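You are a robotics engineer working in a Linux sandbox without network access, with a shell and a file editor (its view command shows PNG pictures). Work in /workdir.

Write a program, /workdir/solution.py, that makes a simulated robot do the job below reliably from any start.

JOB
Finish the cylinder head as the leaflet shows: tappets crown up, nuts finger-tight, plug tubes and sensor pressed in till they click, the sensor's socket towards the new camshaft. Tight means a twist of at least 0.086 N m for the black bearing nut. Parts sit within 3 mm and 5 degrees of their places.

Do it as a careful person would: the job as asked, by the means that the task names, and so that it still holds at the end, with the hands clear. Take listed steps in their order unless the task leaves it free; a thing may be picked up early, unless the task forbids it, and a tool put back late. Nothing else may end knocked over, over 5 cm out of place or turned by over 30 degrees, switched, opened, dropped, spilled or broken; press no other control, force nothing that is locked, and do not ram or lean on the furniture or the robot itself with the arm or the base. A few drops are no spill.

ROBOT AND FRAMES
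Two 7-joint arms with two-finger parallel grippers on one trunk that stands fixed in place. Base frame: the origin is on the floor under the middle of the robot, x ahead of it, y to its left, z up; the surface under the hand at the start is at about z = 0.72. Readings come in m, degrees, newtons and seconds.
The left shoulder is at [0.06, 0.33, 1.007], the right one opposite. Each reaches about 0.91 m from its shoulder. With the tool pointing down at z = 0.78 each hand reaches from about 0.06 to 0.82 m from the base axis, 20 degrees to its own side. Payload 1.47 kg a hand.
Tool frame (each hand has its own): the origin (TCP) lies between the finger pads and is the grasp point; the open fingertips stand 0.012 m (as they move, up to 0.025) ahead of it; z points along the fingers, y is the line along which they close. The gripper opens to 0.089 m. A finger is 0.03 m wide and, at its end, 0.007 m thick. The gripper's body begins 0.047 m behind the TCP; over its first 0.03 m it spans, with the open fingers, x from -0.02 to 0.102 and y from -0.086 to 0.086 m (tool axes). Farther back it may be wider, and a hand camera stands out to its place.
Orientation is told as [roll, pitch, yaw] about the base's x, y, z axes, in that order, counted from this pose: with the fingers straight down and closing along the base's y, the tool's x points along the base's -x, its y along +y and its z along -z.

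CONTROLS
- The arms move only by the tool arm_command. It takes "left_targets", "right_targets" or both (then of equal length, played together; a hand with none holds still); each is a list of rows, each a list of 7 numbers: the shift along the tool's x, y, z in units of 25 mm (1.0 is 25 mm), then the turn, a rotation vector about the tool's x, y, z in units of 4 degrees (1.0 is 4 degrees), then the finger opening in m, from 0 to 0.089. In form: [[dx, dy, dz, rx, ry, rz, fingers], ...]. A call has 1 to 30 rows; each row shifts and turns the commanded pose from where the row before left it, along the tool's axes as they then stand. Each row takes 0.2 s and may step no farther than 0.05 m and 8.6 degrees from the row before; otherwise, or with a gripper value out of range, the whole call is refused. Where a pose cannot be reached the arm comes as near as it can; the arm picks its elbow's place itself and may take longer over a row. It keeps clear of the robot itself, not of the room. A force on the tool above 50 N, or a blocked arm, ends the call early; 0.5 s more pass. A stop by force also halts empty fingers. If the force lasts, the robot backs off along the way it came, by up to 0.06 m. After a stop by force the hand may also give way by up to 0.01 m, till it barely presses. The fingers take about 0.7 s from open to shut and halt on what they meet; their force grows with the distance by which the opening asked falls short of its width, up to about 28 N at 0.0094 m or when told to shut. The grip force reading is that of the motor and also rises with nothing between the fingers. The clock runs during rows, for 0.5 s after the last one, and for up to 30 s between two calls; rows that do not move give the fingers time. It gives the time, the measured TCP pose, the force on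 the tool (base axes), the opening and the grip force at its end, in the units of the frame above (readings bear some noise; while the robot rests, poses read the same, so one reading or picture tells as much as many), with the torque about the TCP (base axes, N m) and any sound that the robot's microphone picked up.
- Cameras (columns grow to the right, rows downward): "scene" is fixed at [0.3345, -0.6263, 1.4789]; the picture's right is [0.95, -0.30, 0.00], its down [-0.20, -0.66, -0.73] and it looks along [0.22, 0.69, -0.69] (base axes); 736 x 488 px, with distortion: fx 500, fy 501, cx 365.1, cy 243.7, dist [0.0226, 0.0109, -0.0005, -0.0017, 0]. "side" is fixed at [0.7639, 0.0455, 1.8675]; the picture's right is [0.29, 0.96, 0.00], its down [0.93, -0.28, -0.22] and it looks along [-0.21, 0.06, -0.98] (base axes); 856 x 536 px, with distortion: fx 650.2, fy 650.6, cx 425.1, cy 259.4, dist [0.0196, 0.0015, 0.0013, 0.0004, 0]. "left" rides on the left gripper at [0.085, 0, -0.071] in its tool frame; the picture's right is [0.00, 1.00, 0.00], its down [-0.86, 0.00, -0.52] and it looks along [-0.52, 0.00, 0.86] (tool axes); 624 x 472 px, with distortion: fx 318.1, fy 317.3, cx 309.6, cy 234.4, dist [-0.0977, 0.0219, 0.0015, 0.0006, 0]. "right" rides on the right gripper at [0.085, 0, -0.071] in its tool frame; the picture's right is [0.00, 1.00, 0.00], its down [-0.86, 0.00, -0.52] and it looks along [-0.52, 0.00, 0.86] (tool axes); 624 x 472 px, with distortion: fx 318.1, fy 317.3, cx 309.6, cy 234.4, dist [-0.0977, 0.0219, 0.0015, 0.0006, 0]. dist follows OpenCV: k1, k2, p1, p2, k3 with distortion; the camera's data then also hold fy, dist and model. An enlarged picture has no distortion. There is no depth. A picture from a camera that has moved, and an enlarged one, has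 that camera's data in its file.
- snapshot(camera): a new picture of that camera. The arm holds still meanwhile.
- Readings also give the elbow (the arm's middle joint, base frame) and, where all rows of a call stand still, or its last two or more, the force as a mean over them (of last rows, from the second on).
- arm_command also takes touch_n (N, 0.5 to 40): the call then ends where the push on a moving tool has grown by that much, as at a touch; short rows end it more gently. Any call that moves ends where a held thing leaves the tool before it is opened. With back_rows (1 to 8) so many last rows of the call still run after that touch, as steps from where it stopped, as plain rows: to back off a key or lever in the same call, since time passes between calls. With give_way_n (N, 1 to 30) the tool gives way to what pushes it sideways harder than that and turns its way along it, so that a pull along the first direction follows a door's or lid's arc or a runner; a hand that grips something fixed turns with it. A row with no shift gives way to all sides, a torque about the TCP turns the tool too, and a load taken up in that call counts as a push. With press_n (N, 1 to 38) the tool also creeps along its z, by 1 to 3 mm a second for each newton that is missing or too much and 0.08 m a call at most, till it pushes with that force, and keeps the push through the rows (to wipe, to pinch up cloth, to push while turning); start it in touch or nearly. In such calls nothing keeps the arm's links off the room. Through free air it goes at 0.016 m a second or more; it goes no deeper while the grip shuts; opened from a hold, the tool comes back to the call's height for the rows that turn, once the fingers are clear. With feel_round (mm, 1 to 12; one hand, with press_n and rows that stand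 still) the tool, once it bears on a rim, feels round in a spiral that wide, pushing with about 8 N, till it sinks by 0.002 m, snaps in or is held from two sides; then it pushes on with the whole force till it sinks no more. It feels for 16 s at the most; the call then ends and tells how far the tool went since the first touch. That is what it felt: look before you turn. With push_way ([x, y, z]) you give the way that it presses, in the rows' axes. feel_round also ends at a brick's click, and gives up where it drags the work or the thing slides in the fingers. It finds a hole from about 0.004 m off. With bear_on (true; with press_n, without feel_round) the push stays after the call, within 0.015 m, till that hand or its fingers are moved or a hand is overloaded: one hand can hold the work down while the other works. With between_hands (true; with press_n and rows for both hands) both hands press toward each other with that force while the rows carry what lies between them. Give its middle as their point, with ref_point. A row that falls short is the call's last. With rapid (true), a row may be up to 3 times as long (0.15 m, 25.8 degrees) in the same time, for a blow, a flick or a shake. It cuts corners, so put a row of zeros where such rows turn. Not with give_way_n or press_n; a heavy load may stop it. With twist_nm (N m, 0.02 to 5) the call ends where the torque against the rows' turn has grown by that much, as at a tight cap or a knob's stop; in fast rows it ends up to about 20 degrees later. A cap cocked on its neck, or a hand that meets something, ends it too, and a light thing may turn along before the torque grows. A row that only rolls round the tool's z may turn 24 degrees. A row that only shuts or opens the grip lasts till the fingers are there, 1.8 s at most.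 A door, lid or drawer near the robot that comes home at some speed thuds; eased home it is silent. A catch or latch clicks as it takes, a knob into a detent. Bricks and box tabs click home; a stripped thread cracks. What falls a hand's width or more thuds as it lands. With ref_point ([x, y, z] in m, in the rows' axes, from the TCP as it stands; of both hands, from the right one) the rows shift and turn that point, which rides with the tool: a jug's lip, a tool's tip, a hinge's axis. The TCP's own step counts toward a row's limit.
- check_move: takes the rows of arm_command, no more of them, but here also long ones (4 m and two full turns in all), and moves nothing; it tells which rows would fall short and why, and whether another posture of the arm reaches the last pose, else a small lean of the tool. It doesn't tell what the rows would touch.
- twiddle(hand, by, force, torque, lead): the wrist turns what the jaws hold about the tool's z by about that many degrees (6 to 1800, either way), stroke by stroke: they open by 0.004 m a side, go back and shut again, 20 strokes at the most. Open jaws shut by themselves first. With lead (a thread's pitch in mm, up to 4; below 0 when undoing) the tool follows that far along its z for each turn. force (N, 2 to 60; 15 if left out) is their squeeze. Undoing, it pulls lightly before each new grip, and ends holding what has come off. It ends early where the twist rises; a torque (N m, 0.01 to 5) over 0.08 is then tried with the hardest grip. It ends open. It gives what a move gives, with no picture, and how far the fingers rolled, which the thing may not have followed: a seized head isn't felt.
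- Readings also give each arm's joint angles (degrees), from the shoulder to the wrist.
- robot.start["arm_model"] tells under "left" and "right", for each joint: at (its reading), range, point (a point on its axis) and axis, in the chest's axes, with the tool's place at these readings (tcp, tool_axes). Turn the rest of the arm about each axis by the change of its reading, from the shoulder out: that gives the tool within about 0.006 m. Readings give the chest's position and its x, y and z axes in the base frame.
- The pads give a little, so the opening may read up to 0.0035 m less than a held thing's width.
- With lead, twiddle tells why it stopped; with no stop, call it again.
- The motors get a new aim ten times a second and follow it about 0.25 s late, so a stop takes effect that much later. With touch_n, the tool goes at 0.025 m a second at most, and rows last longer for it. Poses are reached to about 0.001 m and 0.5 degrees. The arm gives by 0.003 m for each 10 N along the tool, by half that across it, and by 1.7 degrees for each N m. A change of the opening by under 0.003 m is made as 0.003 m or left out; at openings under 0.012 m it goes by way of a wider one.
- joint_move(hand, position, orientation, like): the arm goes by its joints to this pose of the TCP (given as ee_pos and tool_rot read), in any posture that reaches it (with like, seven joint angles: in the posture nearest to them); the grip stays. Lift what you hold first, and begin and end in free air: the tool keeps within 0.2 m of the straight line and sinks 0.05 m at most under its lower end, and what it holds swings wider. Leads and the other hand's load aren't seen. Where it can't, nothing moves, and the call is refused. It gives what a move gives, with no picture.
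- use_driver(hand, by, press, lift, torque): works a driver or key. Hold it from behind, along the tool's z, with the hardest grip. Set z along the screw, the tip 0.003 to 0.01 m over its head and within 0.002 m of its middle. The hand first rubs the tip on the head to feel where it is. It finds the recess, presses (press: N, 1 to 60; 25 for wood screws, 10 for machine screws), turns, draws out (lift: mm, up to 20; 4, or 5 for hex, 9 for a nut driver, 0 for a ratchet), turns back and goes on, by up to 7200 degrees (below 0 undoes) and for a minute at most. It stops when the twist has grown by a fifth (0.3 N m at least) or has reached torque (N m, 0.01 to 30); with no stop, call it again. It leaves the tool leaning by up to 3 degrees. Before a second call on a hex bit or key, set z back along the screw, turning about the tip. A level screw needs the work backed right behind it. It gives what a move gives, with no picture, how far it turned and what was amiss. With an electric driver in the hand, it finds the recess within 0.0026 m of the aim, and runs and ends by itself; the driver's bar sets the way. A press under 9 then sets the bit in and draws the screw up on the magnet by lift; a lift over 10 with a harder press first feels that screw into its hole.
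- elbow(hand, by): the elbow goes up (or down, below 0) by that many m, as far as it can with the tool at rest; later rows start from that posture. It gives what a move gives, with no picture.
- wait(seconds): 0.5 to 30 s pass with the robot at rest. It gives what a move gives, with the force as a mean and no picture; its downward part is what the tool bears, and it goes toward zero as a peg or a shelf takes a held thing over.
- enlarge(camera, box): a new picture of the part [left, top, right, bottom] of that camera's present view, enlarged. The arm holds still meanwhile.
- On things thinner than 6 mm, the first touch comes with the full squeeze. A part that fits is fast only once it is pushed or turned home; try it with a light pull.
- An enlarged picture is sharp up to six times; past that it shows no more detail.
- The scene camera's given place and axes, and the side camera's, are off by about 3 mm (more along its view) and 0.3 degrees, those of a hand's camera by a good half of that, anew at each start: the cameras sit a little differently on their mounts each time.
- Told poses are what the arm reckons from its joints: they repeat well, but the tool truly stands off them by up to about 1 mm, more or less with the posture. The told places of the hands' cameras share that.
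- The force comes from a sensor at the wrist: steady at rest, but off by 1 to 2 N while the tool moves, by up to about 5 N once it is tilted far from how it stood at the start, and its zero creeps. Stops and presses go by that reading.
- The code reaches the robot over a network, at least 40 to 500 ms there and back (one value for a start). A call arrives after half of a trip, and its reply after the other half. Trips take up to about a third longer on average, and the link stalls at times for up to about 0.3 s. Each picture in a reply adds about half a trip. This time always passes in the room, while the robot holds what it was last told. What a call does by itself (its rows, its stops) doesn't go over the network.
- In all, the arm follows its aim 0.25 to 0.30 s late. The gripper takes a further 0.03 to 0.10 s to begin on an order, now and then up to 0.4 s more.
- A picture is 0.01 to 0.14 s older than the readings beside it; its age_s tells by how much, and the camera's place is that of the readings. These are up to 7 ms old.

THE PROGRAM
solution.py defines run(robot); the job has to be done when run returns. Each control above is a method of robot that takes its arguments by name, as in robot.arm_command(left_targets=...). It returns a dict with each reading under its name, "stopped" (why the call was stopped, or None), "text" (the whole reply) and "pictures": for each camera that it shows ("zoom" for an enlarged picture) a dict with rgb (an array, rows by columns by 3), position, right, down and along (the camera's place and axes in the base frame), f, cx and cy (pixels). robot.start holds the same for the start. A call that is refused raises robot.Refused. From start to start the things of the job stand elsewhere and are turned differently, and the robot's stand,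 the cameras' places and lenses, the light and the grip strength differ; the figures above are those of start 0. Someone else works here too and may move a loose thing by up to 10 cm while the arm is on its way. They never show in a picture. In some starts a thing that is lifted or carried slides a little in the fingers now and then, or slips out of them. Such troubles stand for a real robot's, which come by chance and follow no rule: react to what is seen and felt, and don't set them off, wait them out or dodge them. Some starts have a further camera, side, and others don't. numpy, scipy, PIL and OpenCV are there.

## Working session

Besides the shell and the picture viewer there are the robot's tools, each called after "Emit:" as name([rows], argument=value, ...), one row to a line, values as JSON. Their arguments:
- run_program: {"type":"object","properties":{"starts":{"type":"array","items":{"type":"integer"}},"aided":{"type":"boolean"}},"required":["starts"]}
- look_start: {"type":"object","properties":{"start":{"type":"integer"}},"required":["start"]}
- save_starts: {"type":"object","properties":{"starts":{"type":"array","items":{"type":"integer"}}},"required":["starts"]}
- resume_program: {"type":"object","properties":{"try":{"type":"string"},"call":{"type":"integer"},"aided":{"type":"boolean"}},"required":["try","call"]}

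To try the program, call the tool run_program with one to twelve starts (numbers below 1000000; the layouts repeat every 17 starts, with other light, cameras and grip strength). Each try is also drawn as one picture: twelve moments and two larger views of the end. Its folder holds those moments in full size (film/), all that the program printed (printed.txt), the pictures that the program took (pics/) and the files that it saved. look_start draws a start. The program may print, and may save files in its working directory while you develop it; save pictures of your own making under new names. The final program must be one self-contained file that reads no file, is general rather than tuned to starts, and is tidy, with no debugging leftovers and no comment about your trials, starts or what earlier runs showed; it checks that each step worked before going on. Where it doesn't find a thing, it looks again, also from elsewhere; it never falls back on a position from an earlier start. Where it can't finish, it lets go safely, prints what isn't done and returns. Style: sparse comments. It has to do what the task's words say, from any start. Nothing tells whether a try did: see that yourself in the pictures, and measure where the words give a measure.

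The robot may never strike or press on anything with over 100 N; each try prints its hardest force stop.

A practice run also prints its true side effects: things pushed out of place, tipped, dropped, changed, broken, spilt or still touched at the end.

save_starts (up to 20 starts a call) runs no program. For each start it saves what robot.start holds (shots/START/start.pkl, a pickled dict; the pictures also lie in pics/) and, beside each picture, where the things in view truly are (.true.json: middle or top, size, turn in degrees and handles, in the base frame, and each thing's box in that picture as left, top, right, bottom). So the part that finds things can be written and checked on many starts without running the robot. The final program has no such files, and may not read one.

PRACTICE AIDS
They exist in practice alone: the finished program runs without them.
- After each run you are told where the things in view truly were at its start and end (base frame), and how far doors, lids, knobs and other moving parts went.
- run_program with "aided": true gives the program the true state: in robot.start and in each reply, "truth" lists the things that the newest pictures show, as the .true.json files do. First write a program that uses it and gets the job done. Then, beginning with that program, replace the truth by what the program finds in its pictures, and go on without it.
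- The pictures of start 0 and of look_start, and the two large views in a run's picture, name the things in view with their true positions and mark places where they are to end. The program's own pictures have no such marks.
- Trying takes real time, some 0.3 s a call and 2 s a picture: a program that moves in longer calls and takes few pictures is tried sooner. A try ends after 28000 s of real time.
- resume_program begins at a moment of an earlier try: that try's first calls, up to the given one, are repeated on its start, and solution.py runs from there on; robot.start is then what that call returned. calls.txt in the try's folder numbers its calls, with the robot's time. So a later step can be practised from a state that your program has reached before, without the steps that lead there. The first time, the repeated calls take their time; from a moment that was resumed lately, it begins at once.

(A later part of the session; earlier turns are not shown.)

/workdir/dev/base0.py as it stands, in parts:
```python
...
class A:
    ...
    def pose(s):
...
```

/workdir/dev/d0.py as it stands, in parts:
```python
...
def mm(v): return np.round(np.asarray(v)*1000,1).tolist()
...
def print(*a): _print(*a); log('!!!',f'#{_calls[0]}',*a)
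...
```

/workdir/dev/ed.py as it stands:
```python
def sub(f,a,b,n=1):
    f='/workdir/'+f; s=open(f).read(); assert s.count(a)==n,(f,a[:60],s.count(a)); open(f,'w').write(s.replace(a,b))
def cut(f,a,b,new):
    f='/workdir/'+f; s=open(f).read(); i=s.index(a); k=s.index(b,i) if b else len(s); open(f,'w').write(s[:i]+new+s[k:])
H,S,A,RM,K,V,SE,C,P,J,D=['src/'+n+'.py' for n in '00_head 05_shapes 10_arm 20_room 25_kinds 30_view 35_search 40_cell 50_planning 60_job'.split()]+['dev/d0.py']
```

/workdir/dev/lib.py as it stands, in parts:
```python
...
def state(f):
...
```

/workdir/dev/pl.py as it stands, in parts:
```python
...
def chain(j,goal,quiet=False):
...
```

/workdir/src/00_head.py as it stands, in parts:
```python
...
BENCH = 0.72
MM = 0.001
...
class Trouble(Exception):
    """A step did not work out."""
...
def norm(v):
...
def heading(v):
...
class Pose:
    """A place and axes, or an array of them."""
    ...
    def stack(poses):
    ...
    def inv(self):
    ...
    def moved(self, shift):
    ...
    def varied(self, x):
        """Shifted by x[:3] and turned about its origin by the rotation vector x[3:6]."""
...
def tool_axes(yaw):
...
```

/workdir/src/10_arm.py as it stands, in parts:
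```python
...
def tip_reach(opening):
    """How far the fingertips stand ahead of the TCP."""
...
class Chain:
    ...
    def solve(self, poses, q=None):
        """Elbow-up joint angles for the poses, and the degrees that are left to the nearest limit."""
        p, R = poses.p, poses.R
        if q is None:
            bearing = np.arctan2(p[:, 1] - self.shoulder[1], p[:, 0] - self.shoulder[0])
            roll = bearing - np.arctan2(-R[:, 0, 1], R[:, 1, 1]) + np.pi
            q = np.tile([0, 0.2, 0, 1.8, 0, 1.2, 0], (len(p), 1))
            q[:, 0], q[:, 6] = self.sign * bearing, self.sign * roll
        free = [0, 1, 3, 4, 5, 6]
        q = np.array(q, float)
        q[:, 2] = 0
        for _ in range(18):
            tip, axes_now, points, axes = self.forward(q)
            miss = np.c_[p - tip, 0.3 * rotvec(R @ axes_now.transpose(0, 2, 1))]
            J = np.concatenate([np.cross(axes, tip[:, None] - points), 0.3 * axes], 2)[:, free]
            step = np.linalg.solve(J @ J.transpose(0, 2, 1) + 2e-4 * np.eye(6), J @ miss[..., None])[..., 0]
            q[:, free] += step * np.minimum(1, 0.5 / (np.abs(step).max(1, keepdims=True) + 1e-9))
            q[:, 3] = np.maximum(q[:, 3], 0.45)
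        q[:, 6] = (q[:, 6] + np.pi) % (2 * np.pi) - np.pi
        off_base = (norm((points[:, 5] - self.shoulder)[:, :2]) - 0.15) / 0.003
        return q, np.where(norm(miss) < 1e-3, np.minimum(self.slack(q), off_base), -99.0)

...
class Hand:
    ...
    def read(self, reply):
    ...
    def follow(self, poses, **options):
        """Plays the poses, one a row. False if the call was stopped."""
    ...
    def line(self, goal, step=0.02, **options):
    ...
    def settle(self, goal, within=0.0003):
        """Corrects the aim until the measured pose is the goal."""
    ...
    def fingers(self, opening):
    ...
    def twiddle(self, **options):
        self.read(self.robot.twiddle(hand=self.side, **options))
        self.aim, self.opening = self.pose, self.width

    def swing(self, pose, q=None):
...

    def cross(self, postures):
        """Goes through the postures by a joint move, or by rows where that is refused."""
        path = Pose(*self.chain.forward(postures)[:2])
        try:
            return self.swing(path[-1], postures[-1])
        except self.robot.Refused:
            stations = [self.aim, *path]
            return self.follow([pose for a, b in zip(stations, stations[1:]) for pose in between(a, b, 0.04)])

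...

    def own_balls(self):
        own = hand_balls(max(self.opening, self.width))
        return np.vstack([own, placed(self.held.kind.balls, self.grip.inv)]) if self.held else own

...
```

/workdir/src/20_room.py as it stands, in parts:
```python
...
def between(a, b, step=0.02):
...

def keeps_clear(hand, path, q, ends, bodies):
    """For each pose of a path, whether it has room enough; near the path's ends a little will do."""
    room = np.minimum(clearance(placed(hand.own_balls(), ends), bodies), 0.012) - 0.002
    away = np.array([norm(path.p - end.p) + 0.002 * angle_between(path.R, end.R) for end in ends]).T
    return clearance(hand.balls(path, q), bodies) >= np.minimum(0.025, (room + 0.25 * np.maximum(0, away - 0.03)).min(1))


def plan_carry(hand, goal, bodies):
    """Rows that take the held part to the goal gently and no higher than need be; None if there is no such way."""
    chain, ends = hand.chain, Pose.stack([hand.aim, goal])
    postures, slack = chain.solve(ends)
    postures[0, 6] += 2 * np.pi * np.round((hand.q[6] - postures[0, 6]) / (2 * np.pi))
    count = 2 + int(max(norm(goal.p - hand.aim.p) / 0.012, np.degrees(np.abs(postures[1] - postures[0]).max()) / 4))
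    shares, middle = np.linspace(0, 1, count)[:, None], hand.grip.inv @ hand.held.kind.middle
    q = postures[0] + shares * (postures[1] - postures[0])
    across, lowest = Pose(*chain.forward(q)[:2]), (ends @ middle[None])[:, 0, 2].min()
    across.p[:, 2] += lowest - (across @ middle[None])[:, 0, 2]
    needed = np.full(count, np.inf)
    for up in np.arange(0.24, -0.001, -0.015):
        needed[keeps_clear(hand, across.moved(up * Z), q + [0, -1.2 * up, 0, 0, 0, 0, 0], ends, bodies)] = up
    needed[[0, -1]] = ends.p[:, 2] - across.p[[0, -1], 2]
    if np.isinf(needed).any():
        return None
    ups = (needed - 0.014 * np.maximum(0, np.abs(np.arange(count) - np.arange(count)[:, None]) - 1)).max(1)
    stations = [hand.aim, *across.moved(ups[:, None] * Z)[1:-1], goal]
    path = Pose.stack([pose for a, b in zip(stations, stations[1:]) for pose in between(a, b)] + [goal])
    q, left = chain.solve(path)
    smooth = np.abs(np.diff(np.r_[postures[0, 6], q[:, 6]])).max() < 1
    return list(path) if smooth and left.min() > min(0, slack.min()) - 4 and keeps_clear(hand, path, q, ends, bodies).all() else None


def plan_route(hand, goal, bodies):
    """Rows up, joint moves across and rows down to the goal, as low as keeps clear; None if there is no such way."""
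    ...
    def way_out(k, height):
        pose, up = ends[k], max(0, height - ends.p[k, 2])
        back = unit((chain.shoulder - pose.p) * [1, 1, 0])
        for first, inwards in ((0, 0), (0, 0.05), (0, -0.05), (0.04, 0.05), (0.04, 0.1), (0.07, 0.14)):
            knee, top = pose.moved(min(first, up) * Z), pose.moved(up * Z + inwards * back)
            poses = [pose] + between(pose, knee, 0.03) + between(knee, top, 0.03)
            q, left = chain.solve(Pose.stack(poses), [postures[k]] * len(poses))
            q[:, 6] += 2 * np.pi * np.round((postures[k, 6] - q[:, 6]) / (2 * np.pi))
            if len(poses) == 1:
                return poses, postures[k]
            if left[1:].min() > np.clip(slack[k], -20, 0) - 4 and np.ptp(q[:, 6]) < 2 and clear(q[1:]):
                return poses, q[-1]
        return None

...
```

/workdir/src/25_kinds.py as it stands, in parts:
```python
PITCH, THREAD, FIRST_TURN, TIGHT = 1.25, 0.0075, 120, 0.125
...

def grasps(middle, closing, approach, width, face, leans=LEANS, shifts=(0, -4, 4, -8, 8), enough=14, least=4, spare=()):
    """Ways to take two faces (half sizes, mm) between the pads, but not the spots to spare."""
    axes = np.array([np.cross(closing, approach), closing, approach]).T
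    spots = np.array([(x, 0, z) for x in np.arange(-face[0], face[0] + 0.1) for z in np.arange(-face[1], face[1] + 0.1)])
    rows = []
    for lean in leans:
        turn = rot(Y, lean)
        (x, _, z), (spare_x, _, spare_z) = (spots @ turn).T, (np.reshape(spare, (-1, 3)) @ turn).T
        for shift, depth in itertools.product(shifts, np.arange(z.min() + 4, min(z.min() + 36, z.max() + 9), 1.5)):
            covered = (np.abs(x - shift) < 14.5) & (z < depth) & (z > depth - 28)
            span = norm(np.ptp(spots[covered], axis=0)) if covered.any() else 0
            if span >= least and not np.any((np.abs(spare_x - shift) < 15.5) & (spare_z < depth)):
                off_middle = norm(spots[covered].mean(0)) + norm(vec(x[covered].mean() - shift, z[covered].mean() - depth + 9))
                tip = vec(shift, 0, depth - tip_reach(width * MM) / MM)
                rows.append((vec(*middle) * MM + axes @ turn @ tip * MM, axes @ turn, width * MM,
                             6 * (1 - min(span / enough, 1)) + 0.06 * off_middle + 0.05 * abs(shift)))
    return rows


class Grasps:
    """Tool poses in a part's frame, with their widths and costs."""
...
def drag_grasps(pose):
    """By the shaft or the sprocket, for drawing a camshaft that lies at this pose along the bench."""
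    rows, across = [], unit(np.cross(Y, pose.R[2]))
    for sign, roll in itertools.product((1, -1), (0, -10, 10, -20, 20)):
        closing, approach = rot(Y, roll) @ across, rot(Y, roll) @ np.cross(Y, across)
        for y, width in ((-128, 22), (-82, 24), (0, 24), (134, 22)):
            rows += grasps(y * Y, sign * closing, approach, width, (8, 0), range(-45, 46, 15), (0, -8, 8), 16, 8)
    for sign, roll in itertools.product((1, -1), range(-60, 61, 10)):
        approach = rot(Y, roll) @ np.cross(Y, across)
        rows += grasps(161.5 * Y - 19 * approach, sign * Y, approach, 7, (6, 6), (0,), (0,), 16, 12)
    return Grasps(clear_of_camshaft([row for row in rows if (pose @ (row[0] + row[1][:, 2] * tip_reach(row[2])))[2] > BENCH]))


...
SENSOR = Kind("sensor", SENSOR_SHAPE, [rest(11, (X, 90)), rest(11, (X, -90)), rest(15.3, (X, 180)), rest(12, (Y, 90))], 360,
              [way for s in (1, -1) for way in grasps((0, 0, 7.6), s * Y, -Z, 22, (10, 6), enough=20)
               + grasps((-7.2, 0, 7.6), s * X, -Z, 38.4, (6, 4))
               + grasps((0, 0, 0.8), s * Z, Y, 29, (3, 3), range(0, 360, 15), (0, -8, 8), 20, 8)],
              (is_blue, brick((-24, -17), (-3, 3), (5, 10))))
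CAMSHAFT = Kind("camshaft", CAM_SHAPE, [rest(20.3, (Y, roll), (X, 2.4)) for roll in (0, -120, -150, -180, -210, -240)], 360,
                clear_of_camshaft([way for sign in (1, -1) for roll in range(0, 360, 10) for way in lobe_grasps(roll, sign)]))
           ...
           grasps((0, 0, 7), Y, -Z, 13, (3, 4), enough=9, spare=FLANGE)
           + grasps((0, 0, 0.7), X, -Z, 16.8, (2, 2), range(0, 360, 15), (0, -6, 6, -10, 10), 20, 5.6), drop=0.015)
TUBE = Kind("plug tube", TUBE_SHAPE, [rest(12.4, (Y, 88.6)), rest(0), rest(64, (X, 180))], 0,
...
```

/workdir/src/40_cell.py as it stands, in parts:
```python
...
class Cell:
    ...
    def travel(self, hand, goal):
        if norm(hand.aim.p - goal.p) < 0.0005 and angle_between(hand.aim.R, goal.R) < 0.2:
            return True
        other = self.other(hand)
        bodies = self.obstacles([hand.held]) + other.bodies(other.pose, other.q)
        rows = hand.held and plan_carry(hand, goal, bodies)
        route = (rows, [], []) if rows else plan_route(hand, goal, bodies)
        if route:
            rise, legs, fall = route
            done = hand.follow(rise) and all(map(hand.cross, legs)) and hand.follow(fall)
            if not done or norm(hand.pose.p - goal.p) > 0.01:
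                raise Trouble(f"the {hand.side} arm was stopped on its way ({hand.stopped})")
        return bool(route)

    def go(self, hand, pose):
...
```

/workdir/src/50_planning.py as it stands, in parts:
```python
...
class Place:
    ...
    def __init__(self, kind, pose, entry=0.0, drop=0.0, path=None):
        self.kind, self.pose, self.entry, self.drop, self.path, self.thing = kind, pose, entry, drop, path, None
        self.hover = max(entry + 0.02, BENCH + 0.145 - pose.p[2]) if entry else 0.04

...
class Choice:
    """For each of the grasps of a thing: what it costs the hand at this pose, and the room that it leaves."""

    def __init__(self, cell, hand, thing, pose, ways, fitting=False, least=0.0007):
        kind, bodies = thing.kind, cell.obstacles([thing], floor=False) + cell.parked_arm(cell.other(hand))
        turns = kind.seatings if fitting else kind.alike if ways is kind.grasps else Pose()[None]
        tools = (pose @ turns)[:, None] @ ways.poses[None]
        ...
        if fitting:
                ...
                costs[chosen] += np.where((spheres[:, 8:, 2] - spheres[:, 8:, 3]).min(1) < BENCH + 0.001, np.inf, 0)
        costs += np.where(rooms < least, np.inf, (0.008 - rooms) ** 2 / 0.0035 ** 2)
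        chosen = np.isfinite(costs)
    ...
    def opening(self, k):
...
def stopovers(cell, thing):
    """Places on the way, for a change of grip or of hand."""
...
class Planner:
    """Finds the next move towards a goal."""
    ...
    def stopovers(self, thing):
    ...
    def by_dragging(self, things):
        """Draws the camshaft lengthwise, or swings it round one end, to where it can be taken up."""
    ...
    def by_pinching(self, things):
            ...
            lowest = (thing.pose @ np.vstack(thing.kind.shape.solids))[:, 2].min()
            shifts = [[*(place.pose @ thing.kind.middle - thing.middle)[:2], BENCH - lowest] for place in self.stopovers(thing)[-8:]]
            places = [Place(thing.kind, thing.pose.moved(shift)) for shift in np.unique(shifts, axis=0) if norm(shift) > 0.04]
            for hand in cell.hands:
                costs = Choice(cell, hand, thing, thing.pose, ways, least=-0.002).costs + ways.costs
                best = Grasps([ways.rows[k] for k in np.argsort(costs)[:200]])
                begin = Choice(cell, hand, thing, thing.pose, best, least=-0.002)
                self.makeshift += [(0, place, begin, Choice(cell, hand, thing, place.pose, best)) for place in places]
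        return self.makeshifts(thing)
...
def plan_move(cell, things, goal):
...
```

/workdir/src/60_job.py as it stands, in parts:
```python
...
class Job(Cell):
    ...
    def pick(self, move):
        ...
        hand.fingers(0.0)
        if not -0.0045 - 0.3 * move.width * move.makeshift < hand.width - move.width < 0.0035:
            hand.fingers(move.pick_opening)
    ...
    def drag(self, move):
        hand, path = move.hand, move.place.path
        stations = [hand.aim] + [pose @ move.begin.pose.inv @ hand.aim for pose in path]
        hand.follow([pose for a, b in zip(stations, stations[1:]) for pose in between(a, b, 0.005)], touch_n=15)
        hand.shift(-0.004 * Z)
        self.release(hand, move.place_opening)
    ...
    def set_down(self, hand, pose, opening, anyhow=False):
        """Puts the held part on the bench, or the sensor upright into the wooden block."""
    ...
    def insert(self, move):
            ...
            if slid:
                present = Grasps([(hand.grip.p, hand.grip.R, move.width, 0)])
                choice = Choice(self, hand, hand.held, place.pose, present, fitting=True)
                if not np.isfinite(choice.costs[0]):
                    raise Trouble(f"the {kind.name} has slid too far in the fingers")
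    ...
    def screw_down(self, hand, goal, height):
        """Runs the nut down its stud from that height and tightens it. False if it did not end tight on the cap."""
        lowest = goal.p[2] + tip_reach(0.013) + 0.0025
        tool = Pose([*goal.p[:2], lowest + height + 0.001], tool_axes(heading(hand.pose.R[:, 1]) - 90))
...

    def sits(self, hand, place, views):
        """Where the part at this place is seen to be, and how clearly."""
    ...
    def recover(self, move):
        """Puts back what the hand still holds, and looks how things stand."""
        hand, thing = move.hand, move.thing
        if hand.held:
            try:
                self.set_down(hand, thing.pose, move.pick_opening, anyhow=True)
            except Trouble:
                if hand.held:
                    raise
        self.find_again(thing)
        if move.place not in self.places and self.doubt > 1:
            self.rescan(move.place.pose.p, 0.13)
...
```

View /tmp/m.png

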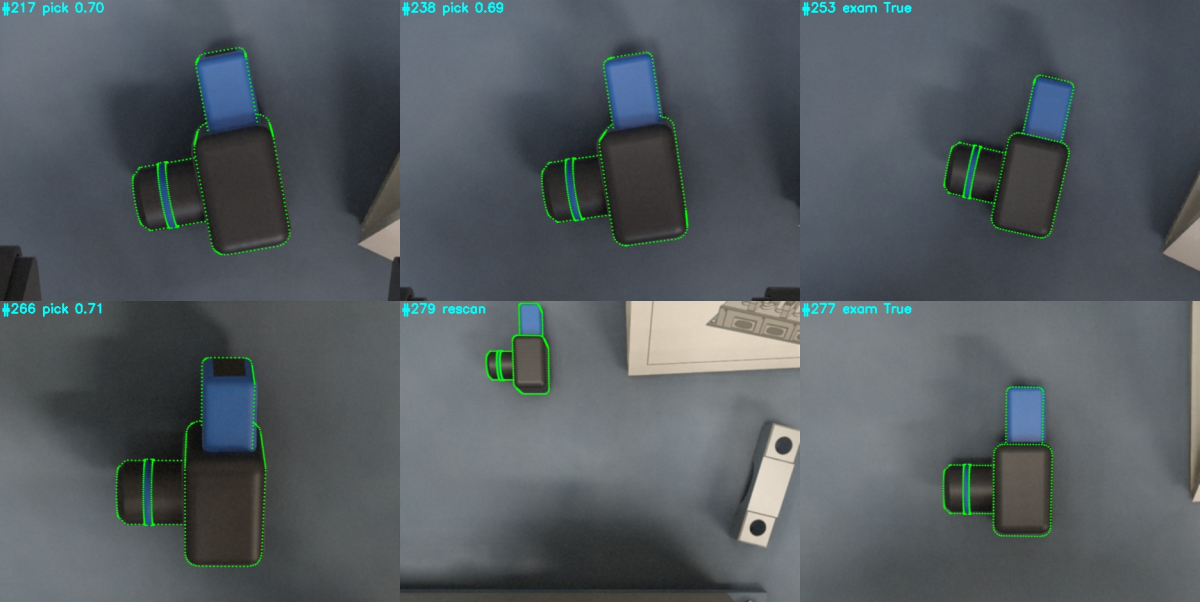

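```bash
cd /workdir/dev; cat > e_.py <<'EOF'
from ed import *
sub(A,'''            q[:, 0], q[:, 6] = self.sign * bearing, self.sign * roll
        free = [0, 1, 3, 4, 5, 6]
        q = np.array(q, float)
        q[:, 2] = 0
''','''            q[:, 0], q[:, 6] = self.sign * bearing, self.sign * roll
        q, free = np.array(q, float), [0, 1, 3, 4, 5, 6]
''')
sub(A,'''"""Elbow-up joint angles for the poses, and''','''"""Joint angles for the poses, elbow up or like q, and''')
sub(A,'''    def cross(self, postures):''','''    def glide(self, poses):
        """Follows the poses, and raises the elbow again wherever it has wandered off."""
        for first in range(0, len(poses), 10):
            if not self.follow(poses[first:first + 10]):
                return False
            if abs(self.q[2]) > np.radians(13):
                self.read(self.robot.elbow(hand=self.side, by=0.1))
        return True

    def cross(self, postures):''')
sub(A,"return self.follow([pose for a, b in zip(stations, stations[1:]) for pose in between(a, b, 0.04)])","return self.glide(through([self.aim, *path], 0.04))")
sub(A,"            stations = [self.aim, *path]\n","")
sub(A,'''        self.read(self.robot.twiddle(hand=self.side, **options))
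        self.aim, self.opening = self.pose, self.width
''','''        """Gives how far the fingers rolled."""
        reply = self.robot.twiddle(hand=self.side, **options)
        self.read(reply)
        self.aim, self.opening = self.pose, self.width
        return reply["fingers rolled"]
''')
sub(RM,'''def keeps_clear(''','''def through(stations, step=0.02):
    return [pose for a, b in zip(stations, stations[1:]) for pose in between(a, b, step)]


def keeps_clear(''')
sub(RM,'''    stations = [hand.aim, *across.moved(ups[:, None] * Z)[1:-1], goal]
    path = Pose.stack([pose for a, b in zip(stations, stations[1:]) for pose in between(a, b)] + [goal])
''','''    path = Pose.stack(through([hand.aim, *across.moved(ups[:, None] * Z)[1:-1], goal]) or [goal])
''')
sub(RM,"poses = [pose] + between(pose, knee, 0.03) + between(knee, top, 0.03)","poses = [pose] + through([pose, knee, top], 0.03)")
sub(J,'''        stations = [hand.aim] + [pose @ move.begin.pose.inv @ hand.aim for pose in path]
        hand.follow([pose for a, b in zip(stations, stations[1:]) for pose in between(a, b, 0.005)], touch_n=15)
''','''        hand.follow(through([hand.aim, *(path @ (move.begin.pose.inv @ hand.aim))], 0.005), touch_n=15)
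''')
sub(C,'''        rows = hand.held and plan_carry(hand, goal, bodies)
        route = (rows, [], []) if rows else plan_route(hand, goal, bodies)
        if route:
            rise, legs, fall = route
            done = hand.follow(rise) and all(map(hand.cross, legs)) and hand.follow(fall)
            if not done or norm(hand.pose.p - goal.p) > 0.01:
                raise Trouble(f"the {hand.side} arm was stopped on its way ({hand.stopped})")
        return bool(route)
''','''        if rows := hand.held and plan_carry(hand, goal, bodies):
            done = hand.glide(rows)
        elif route := plan_route(hand, goal, bodies):
            rise, legs, fall = route
            done = hand.follow(rise) and all(map(hand.cross, legs)) and hand.follow(fall)
        else:
            return False
        if not done or norm(hand.pose.p - goal.p) > 0.01:
            raise Trouble(f"the {hand.side} arm was stopped on its way")
        return True
''')
sub(K,"enough=14, least=4, spare=()):","enough=14, least=4, share=0.0, spare=()):")
sub(K,"if span >= least and not","if span >= least and covered.mean() >= share and not")
sub(K,"29, (3, 3), range(0, 360, 15), (0, -8, 8), 20, 8)]","29, (4, 4), range(0, 360, 15), (0, -8, 8), 28, share=0.95)]")
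sub(K,"(0, -6, 6, -10, 10), 20, 5.6)","(0, -6, 6, -10, 10), 20, share=0.95)")
sub(P,"ways, fitting=False, least=0.0007):","ways, fitting=False, askew=False):")
sub(P,"kind.alike if ways is kind.grasps else Pose()[None]","Pose()[None] if askew else kind.alike")
sub(P,"rooms < least, np.inf","rooms < (-0.002 if askew else 0.0007), np.inf")
sub(P,"least=-0.002","askew=True",2)
sub(P,"Choice(cell, hand, thing, place.pose, best))","Choice(cell, hand, thing, place.pose, best, askew=True))")
cut(J,'''        lowest = goal.p[2] + tip_reach(0.013)''','''    def sits(''','''        lowest, tight = goal.p + (tip_reach(0.013) + 0.003) * Z, 0
        hand.fingers(0.026)
        for _ in range(6):
            tool = Pose(lowest + height * Z, tool_axes(heading(hand.pose.R[:, 1]) - 90))
            if hand.aim.p[2] > tool.p[2] + 0.02:
                hand.line(tool.moved(0.02 * Z), 0.01)
                hand.settle(tool.moved(0.02 * Z))
            if not tight:
                hand.line(tool, 0.003, touch_n=6)
                hand.settle(tool, 0.0005)
            rolled = hand.twiddle(by=1080, force=15, torque=TIGHT, lead=float(np.clip(height / MM / 3, 0.05, PITCH)))
            height = max(0, height - PITCH * MM * abs(rolled) / 360)
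            tight = tight + 1 if "twist" in str(hand.stopped) else 0
            if tight == 2 or hand.stopped and not tight:
                break
        return tight == 2

''')
cut(J,'''        if hand.held:
            try:
                self.set_down(hand, thing.pose''','''            except Trouble:
                if hand.held:''','''        if hand.held:
            places = [move.begin.pose] + [place.pose for place in stopovers(self, thing) if not place.drop and (
                thing.kind is CAMSHAFT or abs(place.pose.R[2, 2] - thing.pose.R[2, 2]) < 0.2)]
            best = min((Choice(self, hand, thing, pose, hand.present_grasp()) for pose in places),
                       key=lambda choice: choice.costs[0] + 5 * norm(choice.pose.p - hand.pose.p))
            try:
                self.set_down(hand, best.pose @ best.turns[0], best.opening(0), anyhow=True)
''')
sub(J,'''                present = Grasps([(hand.grip.p, hand.grip.R, move.width, 0)])
                choice = Choice(self, hand, hand.held, place.pose, present, fitting=True)
''','''                choice = Choice(self, hand, hand.held, place.pose, hand.present_grasp(), fitting=True)
''')
sub(A,'''    def own_balls(self):''','''    def present_grasp(self):
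        return Grasps([(self.grip.p, self.grip.R, self.width, 0)])

    def own_balls(self):''')
sub(J,'''"""Puts back what the hand still holds''','''"""Puts down what the hand still holds''')
EOF
python3 e_.py && rm e_.py; grep -o "fingers rolled[^|]*|" ../runs/031_start70/texts.txt | head -2
cat > a.py <<'EOF'
from pl import *
j,th,goal=state('../runs/031_start70/state07_0290.pkl'); t=th[0]
print(mm(j.head.inv@t.pose.p),t.pose.R)
p=Planner(j,goal); p.by_dragging(th); print([(round(c,1),len(pl.path),mm(pl.pose.p[:2]),int(np.isfinite(e.costs).sum())) for c,pl,b,e in p.makeshift][:30])
for h in j.hands:
    c=Choice(j,h,t,t.pose,drag_grasps(t.pose)); print(np.isfinite(c.costs).sum())
chain(j,goal)
j,th,goal=state('../runs/031_start59/state06_0212.pkl'); chain(j,goal)
EOF
python3 a.py
```

```text
fingers rolled: 1080.0 |
fingers rolled: 931.0 |
[145.4, 35.4, 18.0] [[-1.   -0.04 -0.07]
 [ 0.04 -1.    0.05]
 [-0.07  0.04  1.  ]]Traceback (most recent call last):
  File "/workdir/dev/a.py", line 4, in <module>
    p=Planner(j,goal); p.by_dragging(th); print([(round(c,1),len(pl.path),mm(pl.pose.p[:2]),int(np.isfinite(e.costs).sum())) for c,pl,b,e in p.makeshift][:30])
                                                             ~~~^^^^^^^^^
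TypeError: object of type 'Pose' has no len()
```

```bash
cd /workdir/dev; sed -i 's/len(pl.path)/len(pl.path.p)/' a.py; python3 a.py
```

```text
[145.4, 35.4, 18.0] [[-1.   -0.04 -0.07]
 [ 0.04 -1.    0.05]
 [-0.07  0.04  1.  ]]
[(np.float64(inf), 1, [808.2, -42.8], 14), (np.float64(inf), 1, [820.2, -17.7], 0), (np.float64(inf), 1, [810.2, 7.1], 0), (np.float64(inf), 1, [798.3, -16.8], 0)]
0
14
  7 FAIL [[145.0, 22.4, 18.6]] 6s
  6 sensor r c8.5 w32 lean 21>21 room 6/8 sl[10, 31] [812.  -9.] [504. 295. 731.] z0.0 drop0.0 carry36/171 pinch 5s
  6 sensor l c0.7 w38 lean 0>0 room 8/8 sl[21, 21] [510. 298.] [511. 305. 731.] z0.0 drop0 carry30/51  16s
  6 sensor r c12.5 w38 lean 60>30 room 8/2 sl[28, 16] [510. 298.] [ 668. -272.  740.] z1.0 drop0.0 carry56/171  16s
  6 sensor r c2.0 w22 lean 0>0 room 8/8 sl[41, 45] [ 663. -267.] GOAL carry15/146  1s
```

```bash
cd /workdir/dev; cat > e_.py <<'EOF'
from ed import *
sub(K,"range(-45, 46, 15), (0, -8, 8), 16, 8)","range(-50, 51, 10), (0, -8, 8), 16, 5)")
sub(K,"(0, -10, 10, -20, 20)):","(0, -7, 7, -14, 14, -20, 20)):")
sub(J,"if not -0.0045 - 0.3 * move.width * move.makeshift < hand.width - move.width < 0.0035:","if not (0.005 if move.makeshift else move.width - 0.0045) < hand.width < move.width + 0.0035:")
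sub(P,'''            shifts = [[*(place.pose @ thing.kind.middle - thing.middle)[:2], BENCH - lowest] for place in self.stopovers(thing)[-8:]]
''','''            shifts = [[*(place.pose @ thing.kind.middle - thing.middle)[:2].round(3), BENCH - lowest]
                      for place in self.stopovers(thing) if not place.in_block]
''')
sub(P,'''        self.hover = max(''','''        self.in_block = kind is SENSOR and not entry and pose.R[2, 2] > 0.999
        self.hover = max(''')
EOF
python3 e_.py && rm e_.py
cat > a.py <<'EOF'
from pl import *
j,th,goal=state('../runs/031_start70/state07_0290.pkl'); t=th[0]; p0=t.pose
for dz,tilt,dx in ((0,0,0),(-1,0,0),(-1,0.4,2),(1,-0.3,3)):
    t.pose=p0.varied(np.r_[dx*MM,0,dz*MM,-np.radians(tilt),0,0]); t0=time.time()
    m=plan_move(j,[t],goal); print(m and (m.hand.side,round(m.cost,1),mm(m.place.pose.p),m.drags,mm(m.grasp.p),int(np.isfinite(m.begin.costs).sum())),round(time.time()-t0))
t.pose=p0; chain(j,goal)
j,th,goal=state('../runs/031_start59/state06_0212.pkl'); chain(j,goal)
EOF
python3 a.py
```

```text
('left', np.float64(17.3), [816.4, 157.0, 738.0], True, [4.1, -132.7, 23.7], 16) 14
('left', np.float64(18.4), [816.4, 157.0, 737.0], True, [4.4, -133.4, 25.0], 5) 15
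('left', np.float64(18.9), [817.4, 132.0, 737.0], True, [4.4, -133.4, 25.0], 2) 17
('left', np.float64(15.2), [822.6, 231.9, 739.0], True, [3.5, -139.7, 20.0], 27) 22
  7 camshaft l c17.3 w22 lean 35>35 room 8/8 sl[11, 4] [809. -31.] [816. 157. 738.] z1.0 drop0.0 drag pinch 21s
  7 camshaft l c21.2 w33 lean 14>10 room 5/4 sl[3, 30] [816. 144.] GOAL NOCARRY  1s
  6 sensor r c8.5 w32 lean 21>21 room 6/8 sl[10, 31] [812.  -9.] [503. 295. 731.] z0.0 drop0.0 carry36/171 pinch 7s
  6 sensor l c0.7 w38 lean 0>0 room 8/8 sl[21, 21] [510. 298.] [511. 305. 731.] z0.0 drop0 carry30/51  17s
  6 sensor r c12.5 w38 lean 60>30 room 8/2 sl[28, 16] [510. 298.] [ 668. -272.  740.] z1.0 drop0.0 carry56/171  14s
  6 sensor r c2.0 w22 lean 0>0 room 8/8 sl[41, 45] [ 663. -267.] GOAL carry15/146  1s
```

```bash
cd /workdir; ls; ls dev src; wc -l src/*.py
```

```text
dev
pics
runs
shots
solution.py
src
start0
v
dev:
a.py
base0.py
build.sh
cal006.npy
cal008.npy
cal1.py
cal2.py
d0.py
d1.py
e1.py
ed.py
g1.py
g2.py
g3.py
g4.py
g5.py
kin0.py
lg.sh
lib.py
m.py
o1.py
p1.py
pl.py
res.py
restore.py
sc.py
slides.py
sum.py
t.py
t1.py
t2.py
t3.py
t4.py
t5.py
v1.py
v2.py
v3.py
v4.py
v5.py
v6.py
v7.py
x1.py
x2.py
x3.py
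x4.py

src:
00_head.py
05_shapes.py
10_arm.py
20_room.py
25_kinds.py
30_view.py
35_search.py
40_cell.py
50_planning.py
60_job.py
   94 src/00_head.py
  123 src/05_shapes.py
  228 src/10_arm.py
  111 src/20_room.py
  141 src/25_kinds.py
  135 src/30_view.py
  111 src/35_search.py
  309 src/40_cell.py
  245 src/50_planning.py
  334 src/60_job.py
 1831 total
```

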